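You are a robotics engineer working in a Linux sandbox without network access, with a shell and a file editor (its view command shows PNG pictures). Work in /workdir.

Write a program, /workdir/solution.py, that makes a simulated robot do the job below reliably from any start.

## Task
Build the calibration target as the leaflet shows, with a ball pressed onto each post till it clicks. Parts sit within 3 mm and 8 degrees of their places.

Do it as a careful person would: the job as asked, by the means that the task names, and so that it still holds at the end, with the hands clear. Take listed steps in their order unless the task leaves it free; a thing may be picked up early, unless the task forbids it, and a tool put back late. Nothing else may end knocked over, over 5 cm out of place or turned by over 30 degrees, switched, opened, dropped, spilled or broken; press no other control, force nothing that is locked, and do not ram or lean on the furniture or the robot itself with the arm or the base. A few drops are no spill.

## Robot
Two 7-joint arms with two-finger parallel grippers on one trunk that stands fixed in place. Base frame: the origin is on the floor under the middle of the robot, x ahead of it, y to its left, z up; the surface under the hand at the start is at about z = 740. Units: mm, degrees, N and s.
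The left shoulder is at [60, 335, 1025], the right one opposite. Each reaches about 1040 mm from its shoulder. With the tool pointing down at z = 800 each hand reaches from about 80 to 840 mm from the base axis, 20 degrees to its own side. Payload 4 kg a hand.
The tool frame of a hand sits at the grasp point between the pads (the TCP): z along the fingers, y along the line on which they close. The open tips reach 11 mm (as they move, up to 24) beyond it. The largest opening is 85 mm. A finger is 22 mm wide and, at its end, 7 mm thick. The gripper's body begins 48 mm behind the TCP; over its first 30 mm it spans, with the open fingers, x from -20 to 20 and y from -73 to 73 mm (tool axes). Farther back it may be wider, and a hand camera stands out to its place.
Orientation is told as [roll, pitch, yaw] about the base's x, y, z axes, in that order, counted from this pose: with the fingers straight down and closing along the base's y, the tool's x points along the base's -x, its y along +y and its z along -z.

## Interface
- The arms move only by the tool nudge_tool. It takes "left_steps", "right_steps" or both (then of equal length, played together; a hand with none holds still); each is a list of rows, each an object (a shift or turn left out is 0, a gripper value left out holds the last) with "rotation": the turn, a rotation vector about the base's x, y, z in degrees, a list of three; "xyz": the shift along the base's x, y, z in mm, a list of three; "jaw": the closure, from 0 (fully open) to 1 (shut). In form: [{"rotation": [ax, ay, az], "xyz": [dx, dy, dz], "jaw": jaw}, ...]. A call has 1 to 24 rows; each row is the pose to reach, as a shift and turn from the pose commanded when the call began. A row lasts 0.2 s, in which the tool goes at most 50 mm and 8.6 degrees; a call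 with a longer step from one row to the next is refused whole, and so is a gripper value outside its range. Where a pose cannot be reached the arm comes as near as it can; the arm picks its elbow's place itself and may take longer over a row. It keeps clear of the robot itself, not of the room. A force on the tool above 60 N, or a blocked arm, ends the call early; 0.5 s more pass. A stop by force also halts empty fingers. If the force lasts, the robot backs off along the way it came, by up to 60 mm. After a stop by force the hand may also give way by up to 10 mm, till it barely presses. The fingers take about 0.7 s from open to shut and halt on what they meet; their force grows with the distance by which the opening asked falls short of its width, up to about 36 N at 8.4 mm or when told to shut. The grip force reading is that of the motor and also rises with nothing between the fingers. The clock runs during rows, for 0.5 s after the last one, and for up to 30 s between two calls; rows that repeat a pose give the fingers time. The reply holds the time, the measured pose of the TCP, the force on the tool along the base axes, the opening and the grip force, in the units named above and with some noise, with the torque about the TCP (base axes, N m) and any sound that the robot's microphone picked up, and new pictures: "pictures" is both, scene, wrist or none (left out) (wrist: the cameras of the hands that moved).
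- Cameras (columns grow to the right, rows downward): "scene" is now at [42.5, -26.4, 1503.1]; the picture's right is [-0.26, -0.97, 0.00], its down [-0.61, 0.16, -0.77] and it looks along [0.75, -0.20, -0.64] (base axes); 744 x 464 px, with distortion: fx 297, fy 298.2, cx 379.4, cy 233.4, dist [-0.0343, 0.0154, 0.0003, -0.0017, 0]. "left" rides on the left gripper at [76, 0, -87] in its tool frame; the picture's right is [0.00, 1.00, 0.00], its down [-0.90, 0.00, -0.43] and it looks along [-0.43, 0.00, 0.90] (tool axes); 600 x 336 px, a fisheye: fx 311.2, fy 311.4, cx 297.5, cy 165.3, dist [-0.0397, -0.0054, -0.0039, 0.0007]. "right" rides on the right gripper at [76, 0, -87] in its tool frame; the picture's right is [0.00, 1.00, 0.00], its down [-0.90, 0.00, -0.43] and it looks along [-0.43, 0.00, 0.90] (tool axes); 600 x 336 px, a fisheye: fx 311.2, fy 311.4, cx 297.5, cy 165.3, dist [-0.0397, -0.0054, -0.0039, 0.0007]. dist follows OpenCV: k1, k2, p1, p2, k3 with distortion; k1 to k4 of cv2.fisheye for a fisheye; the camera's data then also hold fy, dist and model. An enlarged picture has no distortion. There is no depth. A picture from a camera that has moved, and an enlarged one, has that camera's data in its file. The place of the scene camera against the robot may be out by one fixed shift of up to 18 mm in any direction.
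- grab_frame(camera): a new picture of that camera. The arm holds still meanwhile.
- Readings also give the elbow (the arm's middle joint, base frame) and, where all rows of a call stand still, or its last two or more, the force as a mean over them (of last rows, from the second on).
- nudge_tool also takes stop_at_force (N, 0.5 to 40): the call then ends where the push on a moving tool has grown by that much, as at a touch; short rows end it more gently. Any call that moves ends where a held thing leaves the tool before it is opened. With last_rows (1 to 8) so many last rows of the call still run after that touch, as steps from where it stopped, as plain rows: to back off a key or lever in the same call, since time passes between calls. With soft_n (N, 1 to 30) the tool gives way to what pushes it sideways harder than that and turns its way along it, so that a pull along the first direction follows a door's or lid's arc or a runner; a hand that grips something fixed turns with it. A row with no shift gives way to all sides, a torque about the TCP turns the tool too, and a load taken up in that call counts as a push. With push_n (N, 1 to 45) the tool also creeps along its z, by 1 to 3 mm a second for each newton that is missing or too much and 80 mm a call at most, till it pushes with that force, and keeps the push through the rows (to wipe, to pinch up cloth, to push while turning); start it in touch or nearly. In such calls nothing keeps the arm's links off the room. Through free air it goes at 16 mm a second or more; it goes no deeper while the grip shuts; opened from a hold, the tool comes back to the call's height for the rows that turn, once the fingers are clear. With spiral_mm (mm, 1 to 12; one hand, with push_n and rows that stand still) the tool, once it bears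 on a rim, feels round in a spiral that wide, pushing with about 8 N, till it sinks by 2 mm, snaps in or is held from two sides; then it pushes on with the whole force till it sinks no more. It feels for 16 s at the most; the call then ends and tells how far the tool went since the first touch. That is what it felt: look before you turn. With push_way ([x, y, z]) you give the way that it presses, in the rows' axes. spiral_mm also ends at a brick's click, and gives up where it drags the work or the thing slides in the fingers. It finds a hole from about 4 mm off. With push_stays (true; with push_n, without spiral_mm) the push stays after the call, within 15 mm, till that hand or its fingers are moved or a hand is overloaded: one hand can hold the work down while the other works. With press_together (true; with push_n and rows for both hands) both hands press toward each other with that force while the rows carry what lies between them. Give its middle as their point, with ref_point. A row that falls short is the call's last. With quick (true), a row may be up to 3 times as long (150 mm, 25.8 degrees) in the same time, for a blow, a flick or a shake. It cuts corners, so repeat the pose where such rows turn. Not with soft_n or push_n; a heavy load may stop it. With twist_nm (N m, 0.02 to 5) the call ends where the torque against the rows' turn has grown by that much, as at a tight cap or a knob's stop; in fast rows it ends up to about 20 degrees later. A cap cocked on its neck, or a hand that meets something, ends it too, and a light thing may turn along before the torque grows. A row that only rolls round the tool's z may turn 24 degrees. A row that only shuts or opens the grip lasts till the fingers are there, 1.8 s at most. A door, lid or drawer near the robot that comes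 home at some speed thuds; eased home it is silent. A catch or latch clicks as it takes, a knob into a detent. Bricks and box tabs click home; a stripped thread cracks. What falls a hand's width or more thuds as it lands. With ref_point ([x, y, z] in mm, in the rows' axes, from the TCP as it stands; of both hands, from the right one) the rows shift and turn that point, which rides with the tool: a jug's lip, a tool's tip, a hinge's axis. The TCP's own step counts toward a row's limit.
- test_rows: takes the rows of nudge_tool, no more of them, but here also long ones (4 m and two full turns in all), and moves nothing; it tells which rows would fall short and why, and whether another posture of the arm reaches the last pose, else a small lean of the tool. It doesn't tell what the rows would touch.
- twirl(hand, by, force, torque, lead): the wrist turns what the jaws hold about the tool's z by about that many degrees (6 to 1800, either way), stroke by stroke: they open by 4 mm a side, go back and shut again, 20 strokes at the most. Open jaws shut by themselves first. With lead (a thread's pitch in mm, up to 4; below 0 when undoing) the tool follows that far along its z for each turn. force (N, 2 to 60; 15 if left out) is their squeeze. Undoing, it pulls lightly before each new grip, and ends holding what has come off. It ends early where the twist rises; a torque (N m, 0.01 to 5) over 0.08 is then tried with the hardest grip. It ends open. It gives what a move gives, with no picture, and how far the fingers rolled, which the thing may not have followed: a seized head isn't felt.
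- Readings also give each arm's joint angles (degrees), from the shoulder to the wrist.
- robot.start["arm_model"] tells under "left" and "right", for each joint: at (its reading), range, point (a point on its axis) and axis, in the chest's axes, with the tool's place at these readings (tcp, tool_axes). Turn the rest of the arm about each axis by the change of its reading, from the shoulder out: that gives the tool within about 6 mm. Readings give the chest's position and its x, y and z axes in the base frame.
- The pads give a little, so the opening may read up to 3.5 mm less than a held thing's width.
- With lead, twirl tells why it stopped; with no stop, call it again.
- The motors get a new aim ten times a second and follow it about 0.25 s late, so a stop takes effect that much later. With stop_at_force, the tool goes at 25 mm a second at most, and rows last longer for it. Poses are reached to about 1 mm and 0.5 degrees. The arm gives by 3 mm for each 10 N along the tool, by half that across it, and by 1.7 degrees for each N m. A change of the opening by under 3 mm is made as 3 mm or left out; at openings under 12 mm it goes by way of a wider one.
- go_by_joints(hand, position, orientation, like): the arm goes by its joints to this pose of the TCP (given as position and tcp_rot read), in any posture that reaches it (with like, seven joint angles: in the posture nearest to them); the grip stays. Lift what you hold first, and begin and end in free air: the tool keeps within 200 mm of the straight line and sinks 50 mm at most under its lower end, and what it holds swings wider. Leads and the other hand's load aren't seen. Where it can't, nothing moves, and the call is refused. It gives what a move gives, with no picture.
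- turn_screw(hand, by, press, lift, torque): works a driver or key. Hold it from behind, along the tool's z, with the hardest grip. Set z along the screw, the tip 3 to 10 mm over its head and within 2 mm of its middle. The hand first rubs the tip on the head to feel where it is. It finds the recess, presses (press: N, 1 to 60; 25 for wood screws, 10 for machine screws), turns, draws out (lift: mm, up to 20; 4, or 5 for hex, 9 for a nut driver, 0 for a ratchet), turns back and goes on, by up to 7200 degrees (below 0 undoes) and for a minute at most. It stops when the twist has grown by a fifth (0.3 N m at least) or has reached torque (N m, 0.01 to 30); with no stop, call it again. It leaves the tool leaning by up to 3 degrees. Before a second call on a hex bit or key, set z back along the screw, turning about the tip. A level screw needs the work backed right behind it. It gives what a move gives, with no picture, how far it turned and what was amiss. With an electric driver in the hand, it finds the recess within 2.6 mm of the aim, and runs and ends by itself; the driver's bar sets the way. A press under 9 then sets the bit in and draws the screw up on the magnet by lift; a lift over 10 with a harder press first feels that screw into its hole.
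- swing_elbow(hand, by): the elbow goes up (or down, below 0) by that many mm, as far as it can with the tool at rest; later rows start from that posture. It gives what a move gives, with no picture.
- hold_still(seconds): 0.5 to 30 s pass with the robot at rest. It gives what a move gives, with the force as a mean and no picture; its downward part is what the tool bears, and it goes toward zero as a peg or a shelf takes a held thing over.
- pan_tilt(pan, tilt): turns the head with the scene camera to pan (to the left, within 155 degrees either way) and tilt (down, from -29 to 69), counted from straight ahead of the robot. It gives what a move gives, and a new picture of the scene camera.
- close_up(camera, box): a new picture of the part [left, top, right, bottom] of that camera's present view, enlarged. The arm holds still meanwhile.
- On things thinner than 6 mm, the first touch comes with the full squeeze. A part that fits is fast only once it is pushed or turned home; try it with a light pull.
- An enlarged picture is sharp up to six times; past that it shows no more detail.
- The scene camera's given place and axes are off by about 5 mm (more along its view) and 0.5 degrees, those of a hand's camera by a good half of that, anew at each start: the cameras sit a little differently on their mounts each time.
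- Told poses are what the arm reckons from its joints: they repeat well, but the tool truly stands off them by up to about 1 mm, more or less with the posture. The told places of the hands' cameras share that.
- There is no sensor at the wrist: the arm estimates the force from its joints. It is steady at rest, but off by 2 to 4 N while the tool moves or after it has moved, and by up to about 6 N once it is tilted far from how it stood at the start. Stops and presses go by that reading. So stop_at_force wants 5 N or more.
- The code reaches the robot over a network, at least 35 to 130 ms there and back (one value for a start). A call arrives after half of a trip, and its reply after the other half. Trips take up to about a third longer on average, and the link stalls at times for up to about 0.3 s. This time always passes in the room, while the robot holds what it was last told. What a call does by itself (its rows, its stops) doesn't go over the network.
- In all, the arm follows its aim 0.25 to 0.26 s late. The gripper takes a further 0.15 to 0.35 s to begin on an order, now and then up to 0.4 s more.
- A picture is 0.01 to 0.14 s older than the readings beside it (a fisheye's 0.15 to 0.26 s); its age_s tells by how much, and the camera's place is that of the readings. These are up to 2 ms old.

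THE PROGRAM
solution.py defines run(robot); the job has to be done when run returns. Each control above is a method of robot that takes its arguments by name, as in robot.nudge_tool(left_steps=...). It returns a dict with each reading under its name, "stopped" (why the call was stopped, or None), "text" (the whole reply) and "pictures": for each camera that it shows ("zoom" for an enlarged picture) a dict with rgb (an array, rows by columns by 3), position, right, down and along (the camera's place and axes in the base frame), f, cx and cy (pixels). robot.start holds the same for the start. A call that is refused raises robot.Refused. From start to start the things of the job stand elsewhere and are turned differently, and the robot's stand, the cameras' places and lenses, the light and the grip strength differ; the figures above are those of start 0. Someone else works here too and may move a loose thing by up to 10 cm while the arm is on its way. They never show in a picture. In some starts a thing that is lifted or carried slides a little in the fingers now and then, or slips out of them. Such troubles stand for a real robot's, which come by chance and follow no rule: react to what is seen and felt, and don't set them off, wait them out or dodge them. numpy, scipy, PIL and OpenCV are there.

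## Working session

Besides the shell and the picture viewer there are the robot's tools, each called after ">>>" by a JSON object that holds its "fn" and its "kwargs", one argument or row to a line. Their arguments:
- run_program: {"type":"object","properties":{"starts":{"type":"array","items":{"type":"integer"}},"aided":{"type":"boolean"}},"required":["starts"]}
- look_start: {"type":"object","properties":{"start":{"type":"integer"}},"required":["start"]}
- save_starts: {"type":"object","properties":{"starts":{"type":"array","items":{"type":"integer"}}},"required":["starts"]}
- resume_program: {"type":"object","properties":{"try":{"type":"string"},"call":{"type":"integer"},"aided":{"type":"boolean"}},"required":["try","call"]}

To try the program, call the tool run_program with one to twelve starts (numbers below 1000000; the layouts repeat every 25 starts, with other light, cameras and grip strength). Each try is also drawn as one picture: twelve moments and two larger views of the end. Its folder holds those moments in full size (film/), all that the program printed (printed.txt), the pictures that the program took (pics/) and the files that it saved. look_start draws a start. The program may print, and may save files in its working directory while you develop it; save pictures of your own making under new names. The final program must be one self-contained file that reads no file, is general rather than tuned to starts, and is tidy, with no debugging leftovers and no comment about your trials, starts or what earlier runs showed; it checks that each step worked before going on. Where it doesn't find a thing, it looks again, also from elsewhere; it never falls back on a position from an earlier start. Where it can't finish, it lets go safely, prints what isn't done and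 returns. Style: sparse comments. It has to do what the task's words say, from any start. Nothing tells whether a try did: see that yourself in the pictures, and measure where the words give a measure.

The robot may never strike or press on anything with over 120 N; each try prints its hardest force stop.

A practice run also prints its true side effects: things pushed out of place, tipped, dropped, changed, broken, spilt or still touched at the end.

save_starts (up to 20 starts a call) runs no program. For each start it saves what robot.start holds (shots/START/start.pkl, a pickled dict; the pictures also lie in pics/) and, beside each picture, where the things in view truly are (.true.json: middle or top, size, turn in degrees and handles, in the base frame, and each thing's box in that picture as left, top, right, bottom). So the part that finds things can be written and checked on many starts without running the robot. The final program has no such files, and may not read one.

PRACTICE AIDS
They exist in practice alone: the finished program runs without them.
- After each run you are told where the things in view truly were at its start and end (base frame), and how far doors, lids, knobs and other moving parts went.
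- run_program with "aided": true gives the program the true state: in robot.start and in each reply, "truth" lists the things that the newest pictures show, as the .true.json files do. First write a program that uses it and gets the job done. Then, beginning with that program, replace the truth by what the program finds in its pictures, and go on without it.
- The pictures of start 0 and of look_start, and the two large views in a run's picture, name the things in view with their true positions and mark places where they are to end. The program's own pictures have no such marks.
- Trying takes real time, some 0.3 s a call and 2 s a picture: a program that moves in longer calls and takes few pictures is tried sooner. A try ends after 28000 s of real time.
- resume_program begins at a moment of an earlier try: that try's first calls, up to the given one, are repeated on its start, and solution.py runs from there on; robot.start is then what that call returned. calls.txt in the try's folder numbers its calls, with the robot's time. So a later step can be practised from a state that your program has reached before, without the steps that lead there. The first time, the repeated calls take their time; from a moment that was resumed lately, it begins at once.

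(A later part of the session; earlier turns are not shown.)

>>> {"fn": "run_program", "kwargs": {
  "starts": [500,503,504,505,507,508,511,512,514,516,521,524]
}}

```text
start 500: the program ran to its end; ended at 820 s after 551 calls; force stops 0; side effects: none; picture: runs/037_start500/film.png
truly, at the start (base frame, mm): socket plate middle [624.0, 38.0, 751.0], turned -103.0 degrees; red post middle [623.0, 315.0, 770.0], turned -90.0 degrees; yellow post middle [779.0, -48.0, 769.0], turned 176.0 degrees; green post middle [818.0, 264.0, 777.0], turned 60.0 degrees; blue post middle [718.0, 215.0, 794.0], turned -90.0 degrees; chequered tile middle [679.0, -368.0, 758.0], turned -35.0 degrees; white gauge ball middle [506.0, -106.0, 753.0], turned 27.0 degrees; white gauge ball middle [605.0, -478.0, 753.0], turned -14.0 degrees; white gauge ball middle [541.0, -302.0, 762.0], turned -118.0 degrees; white gauge ball middle [622.0, -115.0, 753.0], turned -110.0 degrees; post board middle [668.0, 265.0, 748.0], turned -90.0 degrees; ball board middle [629.0, -283.0, 747.0], turned -93.0 degrees
truly, at the end (base frame, mm): socket plate middle [624.0, 38.0, 751.0], turned -103.0 degrees; red post middle [602.0, 106.0, 771.0], turned -103.0 degrees; yellow post middle [575.0, -15.0, 779.0], turned -163.0 degrees; green post middle [676.0, 91.0, 787.0], turned 17.0 degrees; blue post middle [645.0, -31.0, 795.0], turned -112.0 degrees; chequered tile middle [624.0, 38.0, 765.0], turned -103.0 degrees; white gauge ball middle [672.0, 90.0, 829.0], turned 59.0 degrees; white gauge ball middle [645.0, -31.0, 845.0], turned 18.0 degrees; white gauge ball middle [602.0, 106.0, 797.0], turned -100.0 degrees; white gauge ball middle [575.0, -15.0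, 813.0], turned -103.0 degrees; green hose plug middle [406.0, 692.0, 756.0], turned 0.0 degrees; red hose plug middle [447.0, 692.0, 756.0], turned 0.0 degrees
Trying again: the ball part has been moved.
The calibration target is built.

start 503: the program ran to its end; ended at 840 s after 562 calls; force stops 0; side effects: none; picture: runs/037_start503/film.png
truly, at the start (base frame, mm): socket plate middle [638.0, 25.0, 751.0], turned -87.0 degrees; red post middle [618.0, 301.0, 770.0], turned -86.0 degrees; yellow post middle [767.0, 288.0, 778.0], turned -91.0 degrees; green post middle [788.0, 98.0, 777.0], turned 112.0 degrees; blue post middle [720.0, 208.0, 794.0], turned -86.0 degrees; chequered tile middle [763.0, -68.0, 749.0], turned 123.0 degrees; white gauge ball middle [500.0, 69.0, 753.0], turned 5.0 degrees; white gauge ball middle [532.0, -86.0, 753.0], turned -54.0 degrees; white gauge ball middle [575.0, -438.0, 753.0], turned 17.0 degrees; white gauge ball middle [689.0, -113.0, 753.0], turned 92.0 degrees; ball board middle [668.0, -265.0, 747.0], turned -90.0 degrees; post board middle [666.0, 254.0, 748.0], turned -86.0 degrees
truly, at the end (base frame, mm): socket plate middle [639.0, 25.0, 751.0], turned -87.0 degrees; red post middle [599.0, 85.0, 771.0], turned -87.0 degrees; yellow post middle [606.0, -38.0, 779.0], turned -147.0 degrees; green post middle [668.0, 91.0, 787.0], turned 153.0 degrees; blue post middle [678.0, -35.0, 795.0], turned -108.0 degrees; chequered tile middle [639.0, 25.0, 765.0], turned -87.0 degrees; white gauge ball middle [599.0, 85.0, 797.0], turned 22.0 degrees; white gauge ball middle [671.0, 90.0, 829.0], turned -36.0 degrees; white gauge ball middle [606.0, -38.0, 813.0], turned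 49.0 degrees; white gauge ball middle [678.0, -35.0, 845.0], turned 96.0 degrees; green hose plug middle [406.0, 692.0, 756.0], turned 0.0 degrees; red hose plug middle [447.0, 692.0, 756.0], turned 0.0 degrees
The calibration target is built.

start 504: the program ran to its end; ended at 745 s after 517 calls; force stops 0; side effects: none; picture: runs/037_start504/film.png
truly, at the start (base frame, mm): socket plate middle [553.0, 28.0, 751.0], turned -97.0 degrees; red post middle [576.0, 326.0, 770.0], turned -88.0 degrees; yellow post middle [376.0, 324.0, 769.0], turned -128.0 degrees; green post middle [616.0, 220.0, 786.0], turned 5.0 degrees; blue post middle [675.0, 229.0, 794.0], turned -88.0 degrees; chequered tile middle [540.0, -401.0, 757.0], turned -91.0 degrees; white gauge ball middle [563.0, -118.0, 753.0], turned -164.0 degrees; white gauge ball middle [723.0, -114.0, 753.0], turned -111.0 degrees; white gauge ball middle [684.0, -395.0, 762.0], turned 83.0 degrees; white gauge ball middle [671.0, -147.0, 753.0], turned 175.0 degrees; ball board middle [601.0, -291.0, 747.0], turned -95.0 degrees; post board middle [623.0, 277.0, 748.0], turned -88.0 degrees
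truly, at the end (base frame, mm): socket plate middle [553.0, 28.0, 751.0], turned -97.0 degrees; red post middle [525.0, 94.0, 771.0], turned -97.0 degrees; yellow post middle [510.0, -29.0, 779.0], turned -157.0 degrees; green post middle [599.0, 87.0, 787.0], turned 23.0 degrees; blue post middle [581.0, -38.0, 795.0], turned -117.0 degrees; chequered tile middle [553.0, 28.0, 765.0], turned -97.0 degrees; white gauge ball middle [510.0, -29.0, 813.0], turned -155.0 degrees; white gauge ball middle [581.0, -38.0, 845.0], turned -87.0 degrees; white gauge ball middle [596.0, 86.0, 829.0], turned 122.0 degrees; white gauge ball middle [525.0, 94.0, 797.0], turned -164.0 degrees; green hose plug middle [356.0, 692.0, 756.0], turned 0.0 degrees; red hose plug middle [397.0, 692.0, 756.0], turned 0.0 degrees
The calibration target is built.

start 505: the program ran to its end; ended at 853 s after 560 calls; force stops 0; side effects: none; picture: runs/037_start505/film.png
truly, at the start (base frame, mm): socket plate middle [625.0, 132.0, 751.0], turned -100.0 degrees; red post middle [623.0, 415.0, 770.0], turned -90.0 degrees; yellow post middle [764.0, 316.0, 778.0], turned -42.0 degrees; green post middle [496.0, 397.0, 777.0], turned 95.0 degrees; blue post middle [718.0, 315.0, 794.0], turned -90.0 degrees; chequered tile middle [758.0, -262.0, 758.0], turned -112.0 degrees; white gauge ball middle [691.0, -275.0, 762.0], turned 81.0 degrees; white gauge ball middle [719.0, -101.0, 762.0], turned -27.0 degrees; white gauge ball middle [538.0, -199.0, 753.0], turned 128.0 degrees; white gauge ball middle [724.0, 3.0, 753.0], turned 10.0 degrees; ball board middle [673.0, -181.0, 747.0], turned -92.0 degrees; post board middle [668.0, 365.0, 748.0], turned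 -90.0 degrees
truly, at the end (base frame, mm): socket plate middle [625.0, 132.0, 751.0], turned -100.0 degrees; red post middle [601.0, 199.0, 771.0], turned -100.0 degrees; yellow post middle [579.0, 77.0, 779.0], turned -100.0 degrees; green post middle [669.0, 189.0, 787.0], turned 140.0 degrees; blue post middle [649.0, 64.0, 795.0], turned -112.0 degrees; chequered tile middle [626.0, 132.0, 765.0], turned -101.0 degrees; white gauge ball middle [601.0, 199.0, 797.0], turned 115.0 degrees; white gauge ball middle [649.0, 64.0, 845.0], turned -20.0 degrees; white gauge ball middle [579.0, 77.0, 813.0], turned 132.0 degrees; white gauge ball middle [672.0, 187.0, 829.0], turned 14.0 degrees; green hose plug middle [406.0, 792.0, 756.0], turned 0.0 degrees; red hose plug middle [447.0, 792.0, 756.0], turned 0.0 degrees
Trying again: the ball part has been moved.
The calibration target is built.

start 507: the program ran to its end; ended at 794 s after 545 calls; force stops 0; side effects: none; picture: runs/037_start507/film.png
truly, at the start (base frame, mm): socket plate middle [611.0, -93.0, 751.0], turned -72.0 degrees; red post middle [579.0, 210.0, 770.0], turned -84.0 degrees; yellow post middle [651.0, 259.0, 778.0], turned 80.0 degrees; green post middle [460.0, 268.0, 777.0], turned -149.0 degrees; blue post middle [684.0, 121.0, 794.0], turned -84.0 degrees; chequered tile middle [478.0, -224.0, 749.0], turned -138.0 degrees; white gauge ball middle [642.0, -271.0, 762.0], turned 105.0 degrees; white gauge ball middle [790.0, -374.0, 753.0], turned 84.0 degrees; white gauge ball middle [788.0, -210.0, 753.0], turned -77.0 degrees; white gauge ball middle [708.0, -404.0, 762.0], turned 122.0 degrees; ball board middle [635.0, -378.0, 747.0],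 turned -95.0 degrees; post board middle [629.0, 165.0, 748.0], turned -84.0 degrees; calibration leaflet middle [923.0, -100.0, 873.0], turned -90.0 degrees
truly, at the end (base frame, mm): socket plate middle [611.0, -93.0, 751.0], turned -72.0 degrees; red post middle [558.0, -45.0, 771.0], turned -72.0 degrees; yellow post middle [596.0, -163.0, 779.0], turned 47.0 degrees; green post middle [624.0, -22.0, 787.0], turned 167.0 degrees; blue post middle [664.0, -141.0, 795.0], turned -86.0 degrees; chequered tile middle [612.0, -93.0, 765.0], turned -73.0 degrees; white gauge ball middle [596.0, -163.0, 813.0], turned 123.0 degrees; white gauge ball middle [627.0, -23.0, 829.0], turned 116.0 degrees; white gauge ball middle [664.0, -141.0, 845.0], turned -60.0 degrees; white gauge ball middle [558.0, -45.0, 797.0], turned 174.0 degrees; green hose plug middle [406.0, 592.0, 756.0], turned 0.0 degrees; red hose plug middle [447.0, 592.0, 756.0], turned 0.0 degrees; hose board middle [380.0, 820.0, 744.0], turned -90.0 degrees
Trying again: the tile part has been moved.
The calibration target is built.

start 508: the program ran to its end; ended at 829 s after 558 calls; force stops 0; side effects: none; picture: runs/037_start508/film.png
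truly, at the start (base frame, mm): socket plate middle [626.0, -95.0, 751.0], turned -102.0 degrees; red post middle [615.0, 199.0, 770.0], turned -86.0 degrees; yellow post middle [694.0, 330.0, 769.0], turned -80.0 degrees; green post middle [756.0, 110.0, 786.0], turned -55.0 degrees; blue post middle [717.0, 106.0, 794.0], turned -86.0 degrees; chequered tile middle [610.0, -518.0, 749.0], turned -106.0 degrees; white gauge ball middle [543.0, -303.0, 762.0], turned -47.0 degrees; white gauge ball middle [775.0, -186.0, 753.0], turned -109.0 degrees; white gauge ball middle [716.0, -467.0, 762.0], turned 171.0 degrees; white gauge ball middle [757.0, -53.0, 753.0], turned 123.0 degrees; post board middle [663.0, 152.0, 748.0], turned -86.0 degrees; ball board middle [634.0, -357.0, 747.0], turned -94.0 degrees
truly, at the end (base frame, mm): socket plate middle [626.0, -95.0, 751.0], turned -102.0 degrees; red post middle [604.0, -27.0, 771.0], turned -102.0 degrees; yellow post middle [578.0, -148.0, 779.0], turned -102.0 degrees; green post middle [674.0, -45.0, 787.0], turned -102.0 degrees; blue post middle [648.0, -163.0, 795.0], turned -93.0 degrees; chequered tile middle [626.0, -95.0, 765.0], turned -102.0 degrees; white gauge ball middle [604.0, -27.0, 797.0], turned -25.0 degrees; white gauge ball middle [674.0, -42.0, 829.0], turned -90.0 degrees; white gauge ball middle [578.0, -148.0, 813.0], turned -149.0 degrees; white gauge ball middle [648.0, -163.0, 845.0], turned 129.0 degrees; green hose plug middle [406.0, 592.0, 756.0], turned 0.0 degrees; red hose plug middle [447.0, 592.0, 756.0], turned 0.0 degrees; hose board middle [380.0, 820.0, 744.0], turned -90.0 degrees
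Trying again: the ball part is not where it seemed.
The calibration target is built.

start 511: the program ran to its end; ended at 749 s after 511 calls; force stops 0; side effects: none; picture: runs/037_start511/film.png
truly, at the start (base frame, mm): socket plate middle [675.0, 68.0, 751.0], turned -84.0 degrees; red post middle [606.0, 369.0, 770.0], turned -90.0 degrees; yellow post middle [517.0, 50.0, 769.0], turned 29.0 degrees; green post middle [775.0, 169.0, 777.0], turned 65.0 degrees; blue post middle [701.0, 269.0, 794.0], turned -90.0 degrees; chequered tile middle [627.0, -335.0, 756.0], turned 162.0 degrees; white gauge ball middle [763.0, -242.0, 762.0], turned -112.0 degrees; white gauge ball middle [719.0, -309.0, 762.0], turned -95.0 degrees; white gauge ball middle [622.0, -154.0, 762.0], turned -104.0 degrees; white gauge ball middle [785.0, -157.0, 762.0], turned 171.0 degrees; post board middle [651.0, 319.0, 748.0], turned -90.0 degrees; ball board middle [682.0, -224.0, 747.0], turned -99.0 degrees
truly, at the end (base frame, mm): socket plate middle [675.0, 68.0, 751.0], turned -84.0 degrees; red post middle [633.0, 126.0, 771.0], turned -84.0 degrees; yellow post middle [647.0, 3.0, 779.0], turned 36.0 degrees; green post middle [707.0, 136.0, 787.0], turned 36.0 degrees; blue post middle [718.0, 10.0, 795.0], turned -105.0 degrees; chequered tile middle [676.0, 68.0, 765.0], turned -84.0 degrees; white gauge ball middle [718.0, 10.0, 845.0], turned -90.0 degrees; white gauge ball middle [647.0, 3.0, 813.0], turned -59.0 degrees; white gauge ball middle [633.0, 126.0, 797.0], turned -97.0 degrees; white gauge ball middle [704.0, 134.0, 829.0], turned -169.0 degrees; green hose plug middle [406.0, 742.0, 756.0], turned 0.0 degrees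; red hose plug middle [447.0, 742.0, 756.0], turned 0.0 degrees
The calibration target is built.

start 512: the program ran to its end; ended at 979 s after 645 calls; force stops 0; side effects: none; picture: runs/037_start512/film.png
truly, at the start (base frame, mm): socket plate middle [708.0, 69.0, 751.0], turned -108.0 degrees; red post middle [671.0, 354.0, 770.0], turned -86.0 degrees; yellow post middle [812.0, 293.0, 778.0], turned -76.0 degrees; green post middle [637.0, 446.0, 777.0], turned 97.0 degrees; blue post middle [773.0, 260.0, 794.0], turned -86.0 degrees; chequered tile middle [775.0, -350.0, 758.0], turned -106.0 degrees; white gauge ball middle [584.0, -279.0, 762.0], turned 129.0 degrees; white gauge ball middle [638.0, -317.0, 762.0], turned 66.0 degrees; white gauge ball middle [568.0, -147.0, 753.0], turned -5.0 degrees; white gauge ball middle [724.0, -161.0, 762.0], turned 133.0 degrees; green hose plug middle [456.0, 742.0, 756.0], turned 0.0 degrees; red hose plug middle [497.0, 742.0, 756.0], turned 0.0 degrees; hose board middle [430.0, 970.0, 744.0], turned -90.0 degrees; ball board middle [703.0, -250.0, 747.0], turned -111.0 degrees; air test panel middle [613.0, 970.0, 761.0], turned -90.0 degrees
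truly, at the end (base frame, mm): socket plate middle [708.0, 69.0, 751.0], turned -108.0 degrees; red post middle [693.0, 138.0, 771.0], turned -108.0 degrees; yellow post middle [654.0, 21.0, 779.0], turned -109.0 degrees; green post middle [765.0, 117.0, 787.0], turned 11.0 degrees; blue post middle [722.0, -2.0, 795.0], turned -117.0 degrees; chequered tile middle [708.0, 69.0, 765.0], turned -108.0 degrees; white gauge ball middle [654.0, 21.0, 813.0], turned 140.0 degrees; white gauge ball middle [762.0, 116.0, 829.0], turned 78.0 degrees; white gauge ball middle [722.0, -2.0, 845.0], turned -93.0 degrees; white gauge ball middle [693.0, 138.0, 797.0], turned 143.0 degrees; green hose plug middle [456.0, 742.0, 756.0], turned 0.0 degrees; red hose plug middle [497.0, 742.0, 756.0], turned 0.0 degrees
Trying again: the right hand cannot get there.
The calibration target is built.

start 514: the program ran to its end; ended at 764 s after 518 calls; force stops 0; side effects: none; picture: runs/037_start514/film.png
truly, at the start (base frame, mm): socket plate middle [611.0, -13.0, 751.0], turned -99.0 degrees; red post middle [592.0, 277.0, 770.0], turned -90.0 degrees; yellow post middle [709.0, 142.0, 778.0], turned 172.0 degrees; green post middle [792.0, 161.0, 777.0], turned -22.0 degrees; blue post middle [687.0, 177.0, 794.0], turned -90.0 degrees; chequered tile middle [697.0, -375.0, 758.0], turned -97.0 degrees; white gauge ball middle [645.0, -189.0, 762.0], turned -87.0 degrees; white gauge ball middle [460.0, -95.0, 753.0], turned -9.0 degrees; white gauge ball middle [769.0, 67.0, 753.0], turned -153.0 degrees; white gauge ball middle [767.0, -248.0, 762.0], turned 143.0 degrees; ball board middle [675.0, -288.0, 747.0], turned -93.0 degrees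; post board middle [637.0, 227.0, 748.0], turned -90.0 degrees
truly, at the end (base frame, mm): socket plate middle [611.0, -13.0, 751.0], turned -99.0 degrees; red post middle [584.0, 53.0, 771.0], turned -99.0 degrees; yellow post middle [566.0, -69.0, 779.0], turned 141.0 degrees; green post middle [659.0, 44.0, 787.0], turned 21.0 degrees; blue post middle [637.0, -80.0, 795.0], turned -102.0 degrees; chequered tile middle [611.0, -13.0, 765.0], turned -99.0 degrees; white gauge ball middle [566.0, -69.0, 813.0], turned -66.0 degrees; white gauge ball middle [584.0, 53.0, 797.0], turned 14.0 degrees; white gauge ball middle [637.0, -80.0, 845.0], turned -176.0 degrees; white gauge ball middle [656.0, 42.0, 829.0], turned 165.0 degrees; green hose plug middle [406.0, 692.0, 756.0], turned 0.0 degrees; red hose plug middle [447.0, 692.0, 756.0], turned 0.0 degrees
The calibration target is built.

start 516: the program ran to its end; ended at 1546 s after 960 calls; force stops 0; side effects: none; picture: runs/037_start516/film.png
truly, at the start (base frame, mm): socket plate middle [561.0, 37.0, 751.0], turned -94.0 degrees; red post middle [577.0, 369.0, 770.0], turned -88.0 degrees; yellow post middle [545.0, 210.0, 778.0], turned -165.0 degrees; green post middle [722.0, 180.0, 777.0], turned -44.0 degrees; blue post middle [675.0, 272.0, 794.0], turned -88.0 degrees; chequered tile middle [710.0, -301.0, 755.0], turned -161.0 degrees; white gauge ball middle [506.0, -337.0, 762.0], turned -150.0 degrees; white gauge ball middle [628.0, -90.0, 753.0], turned 171.0 degrees; white gauge ball middle [609.0, -320.0, 762.0], turned 120.0 degrees; white gauge ball middle [738.0, -27.0, 753.0], turned 97.0 degrees; post board middle [624.0, 321.0, 748.0],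 turned -88.0 degrees; ball board middle [594.0, -244.0, 747.0], turned -97.0 degrees
truly, at the end (base frame, mm): socket plate middle [562.0, 37.0, 751.0], turned -94.0 degrees; red post middle [529.0, 101.0, 771.0], turned -93.0 degrees; yellow post middle [522.0, -23.0, 779.0], turned -154.0 degrees; green post middle [601.0, 93.0, 787.0], turned -94.0 degrees; blue post middle [594.0, -27.0, 795.0], turned -120.0 degrees; chequered tile middle [562.0, 37.0, 765.0], turned -94.0 degrees; white gauge ball middle [594.0, -27.0, 845.0], turned -164.0 degrees; white gauge ball middle [529.0, 101.0, 797.0], turned -177.0 degrees; white gauge ball middle [522.0, -23.0, 813.0], turned 144.0 degrees; white gauge ball middle [602.0, 96.0, 829.0], turned 108.0 degrees; green hose plug middle [356.0, 742.0, 756.0], turned 0.0 degrees; red hose plug middle [397.0, 742.0, 756.0], turned 0.0 degrees
Trying again: the ball part slipped out of the right hand.
Trying again: the ball part slipped out of the left hand.
Trying again: the ball part slipped out of the left hand.
The calibration target is built.

start 521: the program ran to its end; ended at 870 s after 579 calls; force stops 0; side effects: none; picture: runs/037_start521/film.png
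truly, at the start (base frame, mm): socket plate middle [614.0, -73.0, 751.0], turned -71.0 degrees; red post middle [573.0, 215.0, 770.0], turned -90.0 degrees; yellow post middle [739.0, -1.0, 769.0], turned 140.0 degrees; green post middle [689.0, 323.0, 777.0], turned 18.0 degrees; blue post middle [668.0, 115.0, 794.0], turned -90.0 degrees; chequered tile middle [741.0, -412.0, 749.0], turned 62.0 degrees; white gauge ball middle [689.0, -328.0, 762.0], turned 164.0 degrees; white gauge ball middle [444.0, -180.0, 753.0], turned 128.0 degrees; white gauge ball middle [453.0, -320.0, 753.0], turned 129.0 degrees; white gauge ball middle [509.0, -438.0, 762.0], turned 57.0 degrees; ball board middle [580.0, -381.0, 747.0], turned -96.0 degrees; post board middle [618.0, 165.0, 748.0], turned -90.0 degrees
truly, at the end (base frame, mm): socket plate middle [614.0, -73.0, 751.0], turned -71.0 degrees; red post middle [559.0, -26.0, 771.0], turned -71.0 degrees; yellow post middle [600.0, -143.0, 779.0], turned 109.0 degrees; green post middle [630.0, 0.0, 787.0], turned 49.0 degrees; blue post middle [668.0, -119.0, 795.0], turned -94.0 degrees; chequered tile middle [614.0, -73.0, 765.0], turned -71.0 degrees; white gauge ball middle [600.0, -143.0, 813.0], turned -176.0 degrees; white gauge ball middle [627.0, -2.0, 829.0], turned 147.0 degrees; white gauge ball middle [668.0, -119.0, 845.0], turned 29.0 degrees; white gauge ball middle [559.0, -26.0, 797.0], turned 91.0 degrees; green hose plug middle [356.0, 592.0, 756.0], turned 0.0 degrees; red hose plug middle [397.0, 592.0, 756.0], turned 0.0 degrees; hose board middle [330.0, 820.0, 744.0], turned -90.0 degrees; air test panel middle [513.0, 820.0, 761.0], turned -90.0 degrees
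The calibration target is built.

start 524: the program ran to its end; ended at 772 s after 524 calls; force stops 0; side effects: none; picture: runs/037_start524/film.png
truly, at the start (base frame, mm): socket plate middle [630.0, 22.0, 751.0], turned -93.0 degrees; red post middle [623.0, 365.0, 770.0], turned -90.0 degrees; yellow post middle [679.0, 452.0, 769.0], turned -176.0 degrees; green post middle [640.0, 184.0, 777.0], turned -63.0 degrees; blue post middle [718.0, 265.0, 794.0], turned -90.0 degrees; chequered tile middle [555.0, -193.0, 754.0], turned -15.0 degrees; white gauge ball middle [756.0, -12.0, 753.0], turned 122.0 degrees; white gauge ball middle [553.0, -405.0, 753.0], turned 58.0 degrees; white gauge ball middle [715.0, -109.0, 762.0], turned -25.0 degrees; white gauge ball middle [501.0, -50.0, 753.0], turned 75.0 degrees; post board middle [668.0, 315.0, 748.0], turned -90.0 degrees; ball board middle [680.0, -219.0, 747.0], turned -90.0 degrees
truly, at the end (base frame, mm): socket plate middle [630.0, 22.0, 751.0], turned -93.0 degrees; red post middle [597.0, 86.0, 771.0], turned -93.0 degrees; yellow post middle [591.0, -38.0, 779.0], turned 147.0 degrees; green post middle [669.0, 79.0, 787.0], turned -93.0 degrees; blue post middle [662.0, -41.0, 795.0], turned -116.0 degrees; chequered tile middle [630.0, 23.0, 765.0], turned -93.0 degrees; white gauge ball middle [662.0, -41.0, 845.0], turned 134.0 degrees; white gauge ball middle [591.0, -38.0, 813.0], turned 84.0 degrees; white gauge ball middle [597.0, 86.0, 797.0], turned -13.0 degrees; white gauge ball middle [669.0, 83.0, 829.0], turned 101.0 degrees; green hose plug middle [406.0, 742.0, 756.0], turned 0.0 degrees; red hose plug middle [447.0, 742.0, 756.0], turned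 0.0 degrees
The calibration target is built.
```

```bash
cd /workdir && grep -n "^POSTS" -A4 src/20_shapes.py && cat > chk.py <<'E'
import numpy as np,sys
# start: plate x y turn | red x y turn | yellow x y turn | green-ball x y, green turn | blue x y | tile x y turn
D={500:(624,38,-103, 602,106,-103, 575,-15,-163, 672,90,17, 645,-31, 624,38,-103),
503:(639,25,-87, 599,85,-87, 606,-38,-147, 671,90,153, 678,-35, 639,25,-87),
504:(553,28,-97, 525,94,-97, 510,-29,-157, 596,86,23, 581,-38, 553,28,-97),
505:(625,132,-100, 601,199,-100, 579,77,-100, 672,187,140, 649,64, 626,132,-101),
507:(611,-93,-72, 558,-45,-72, 596,-163,47, 627,-23,167, 664,-141, 612,-93,-73),
508:(626,-95,-102, 604,-27,-102, 578,-148,-102, 674,-42,-102, 648,-163, 626,-95,-102),
511:(675,68,-84, 633,126,-84, 647,3,36, 704,134,36, 718,10, 676,68,-84),
512:(708,69,-108, 693,138,-108, 654,21,-109, 762,116,11, 722,-2, 708,69,-108),
514:(611,-13,-99, 584,53,-99, 566,-69,141, 656,42,21, 637,-80, 611,-13,-99),
516:(562,37,-94, 529,101,-93, 522,-23,-154, 602,96,-94, 594,-27, 562,37,-94),
521:(614,-73,-71, 559,-26,-71, 600,-143,109, 627,-2,49, 668,-119, 614,-73,-71),
524:(630,22,-93, 597,86,-93, 591,-38,147, 669,83,-93, 662,-41, 630,23,-93),
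401:(617,55,-72, 563,102,-71, 603,-15,108, 632,126,48, 671,8, 617,55,-72),
409:(654,110,-109, 640,180,-109, 600,63,11, 709,157,-109, 668,40, 654,110,-109),
413:(623,117,-102, 601,186,-102, 575,64,18, 672,170,18, 645,49, 623,117,-103),
417:(638,100,-90, 602,162,-90, 602,38,-90, 674,162,-90, 674,38, 638,100,-90),
419:(650,12,-93, 617,75,-93, 610,-48,87, 689,72,-93, 683,-52, 650,12,-93),
422:(624,131,-67, 567,175,-158, 614,60,52, 633,202,53, 681,88, 624,131,-67),
402:(622,-58,-90, 586,4,-91, 585,-120,30, 659,4,-90, 657,-120, 622,-58,-90),
406:(640,52,-85, 599,111,-85, 609,-13,35, 671,117,-85, 681,-6, 640,53,-85),
410:(662,131,-95, 632,196,-95, 621,73,-154, 704,190,25, 692,66, 662,131,-95),
415:(573,-34,-74, 521,15,-74, 555,-104,-14, 590,36,-74, 624,-84, 573,-34,-74),
418:(674,77,-88, 636,137,-88, 639,13,-148, 708,140,32, 711,16, 674,77,-88),
423:(591,-41,-93, 558,22,-93, 551,-102,-153, 630,19,27, 623,-105, 590,-41,-93)}
for k,d in D.items():
    a=np.radians(d[2]); R=np.array([[np.cos(a),np.sin(a)],[-np.sin(a),np.cos(a)]])
    P=[R@(np.array(d[i:i+2])-d[:2]) for i in (3,6,9,12,14)]
    W=[(-62,-36),(62,-36),(-62,36),(62,36),(0,0)]
    e=max(np.linalg.norm(p-w) for p,w in zip(P,W))
    t=max(abs((d[i]-d[2]+s/2)%s-s/2) for i,s in ((5,90),(8,60),(11,120),(16,360)))
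    print(k,round(e,1),t,end=' | ')
E
python3 chk.py
```

```text
15:POSTS = {
16-    "blue": (90.0, disc(10.0), 15.0, (62.0, 36.0)),
17-    "green": (74.0, ngon(3, 7.0), 120.0, (-62.0, 36.0)),
18-    "yellow": (58.0, ngon(6, 9.24), 60.0, (62.0, -36.0)),
19-    "red": (42.0, ngon(4, 8.0, 45), 90.0, (-62.0, -36.0)),
500 1.1 0.0 | 503 1.4 0.0 | 504 0.9 0.0 | 505 1.0 1.0 | 507 1.0 1.0 | 508 0.3 0.0 | 511 1.4 0.0 | 512 1.4 1.0 | 514 1.4 0.0 | 516 1.5 1.0 | 521 1.1 0.0 | 524 1.1 0.0 | 401 1.1 1.0 | 409 0.8 0.0 | 413 0.9 1.0 | 417 0.0 0.0 | 419 0.9 0.0 | 422 1.1 1.0 | 402 1.0 1.0 | 406 1.0 0.0 | 410 0.8 1.0 | 415 0.8 0.0 | 418 1.4 0.0 | 423 1.3 0.0 | 
```

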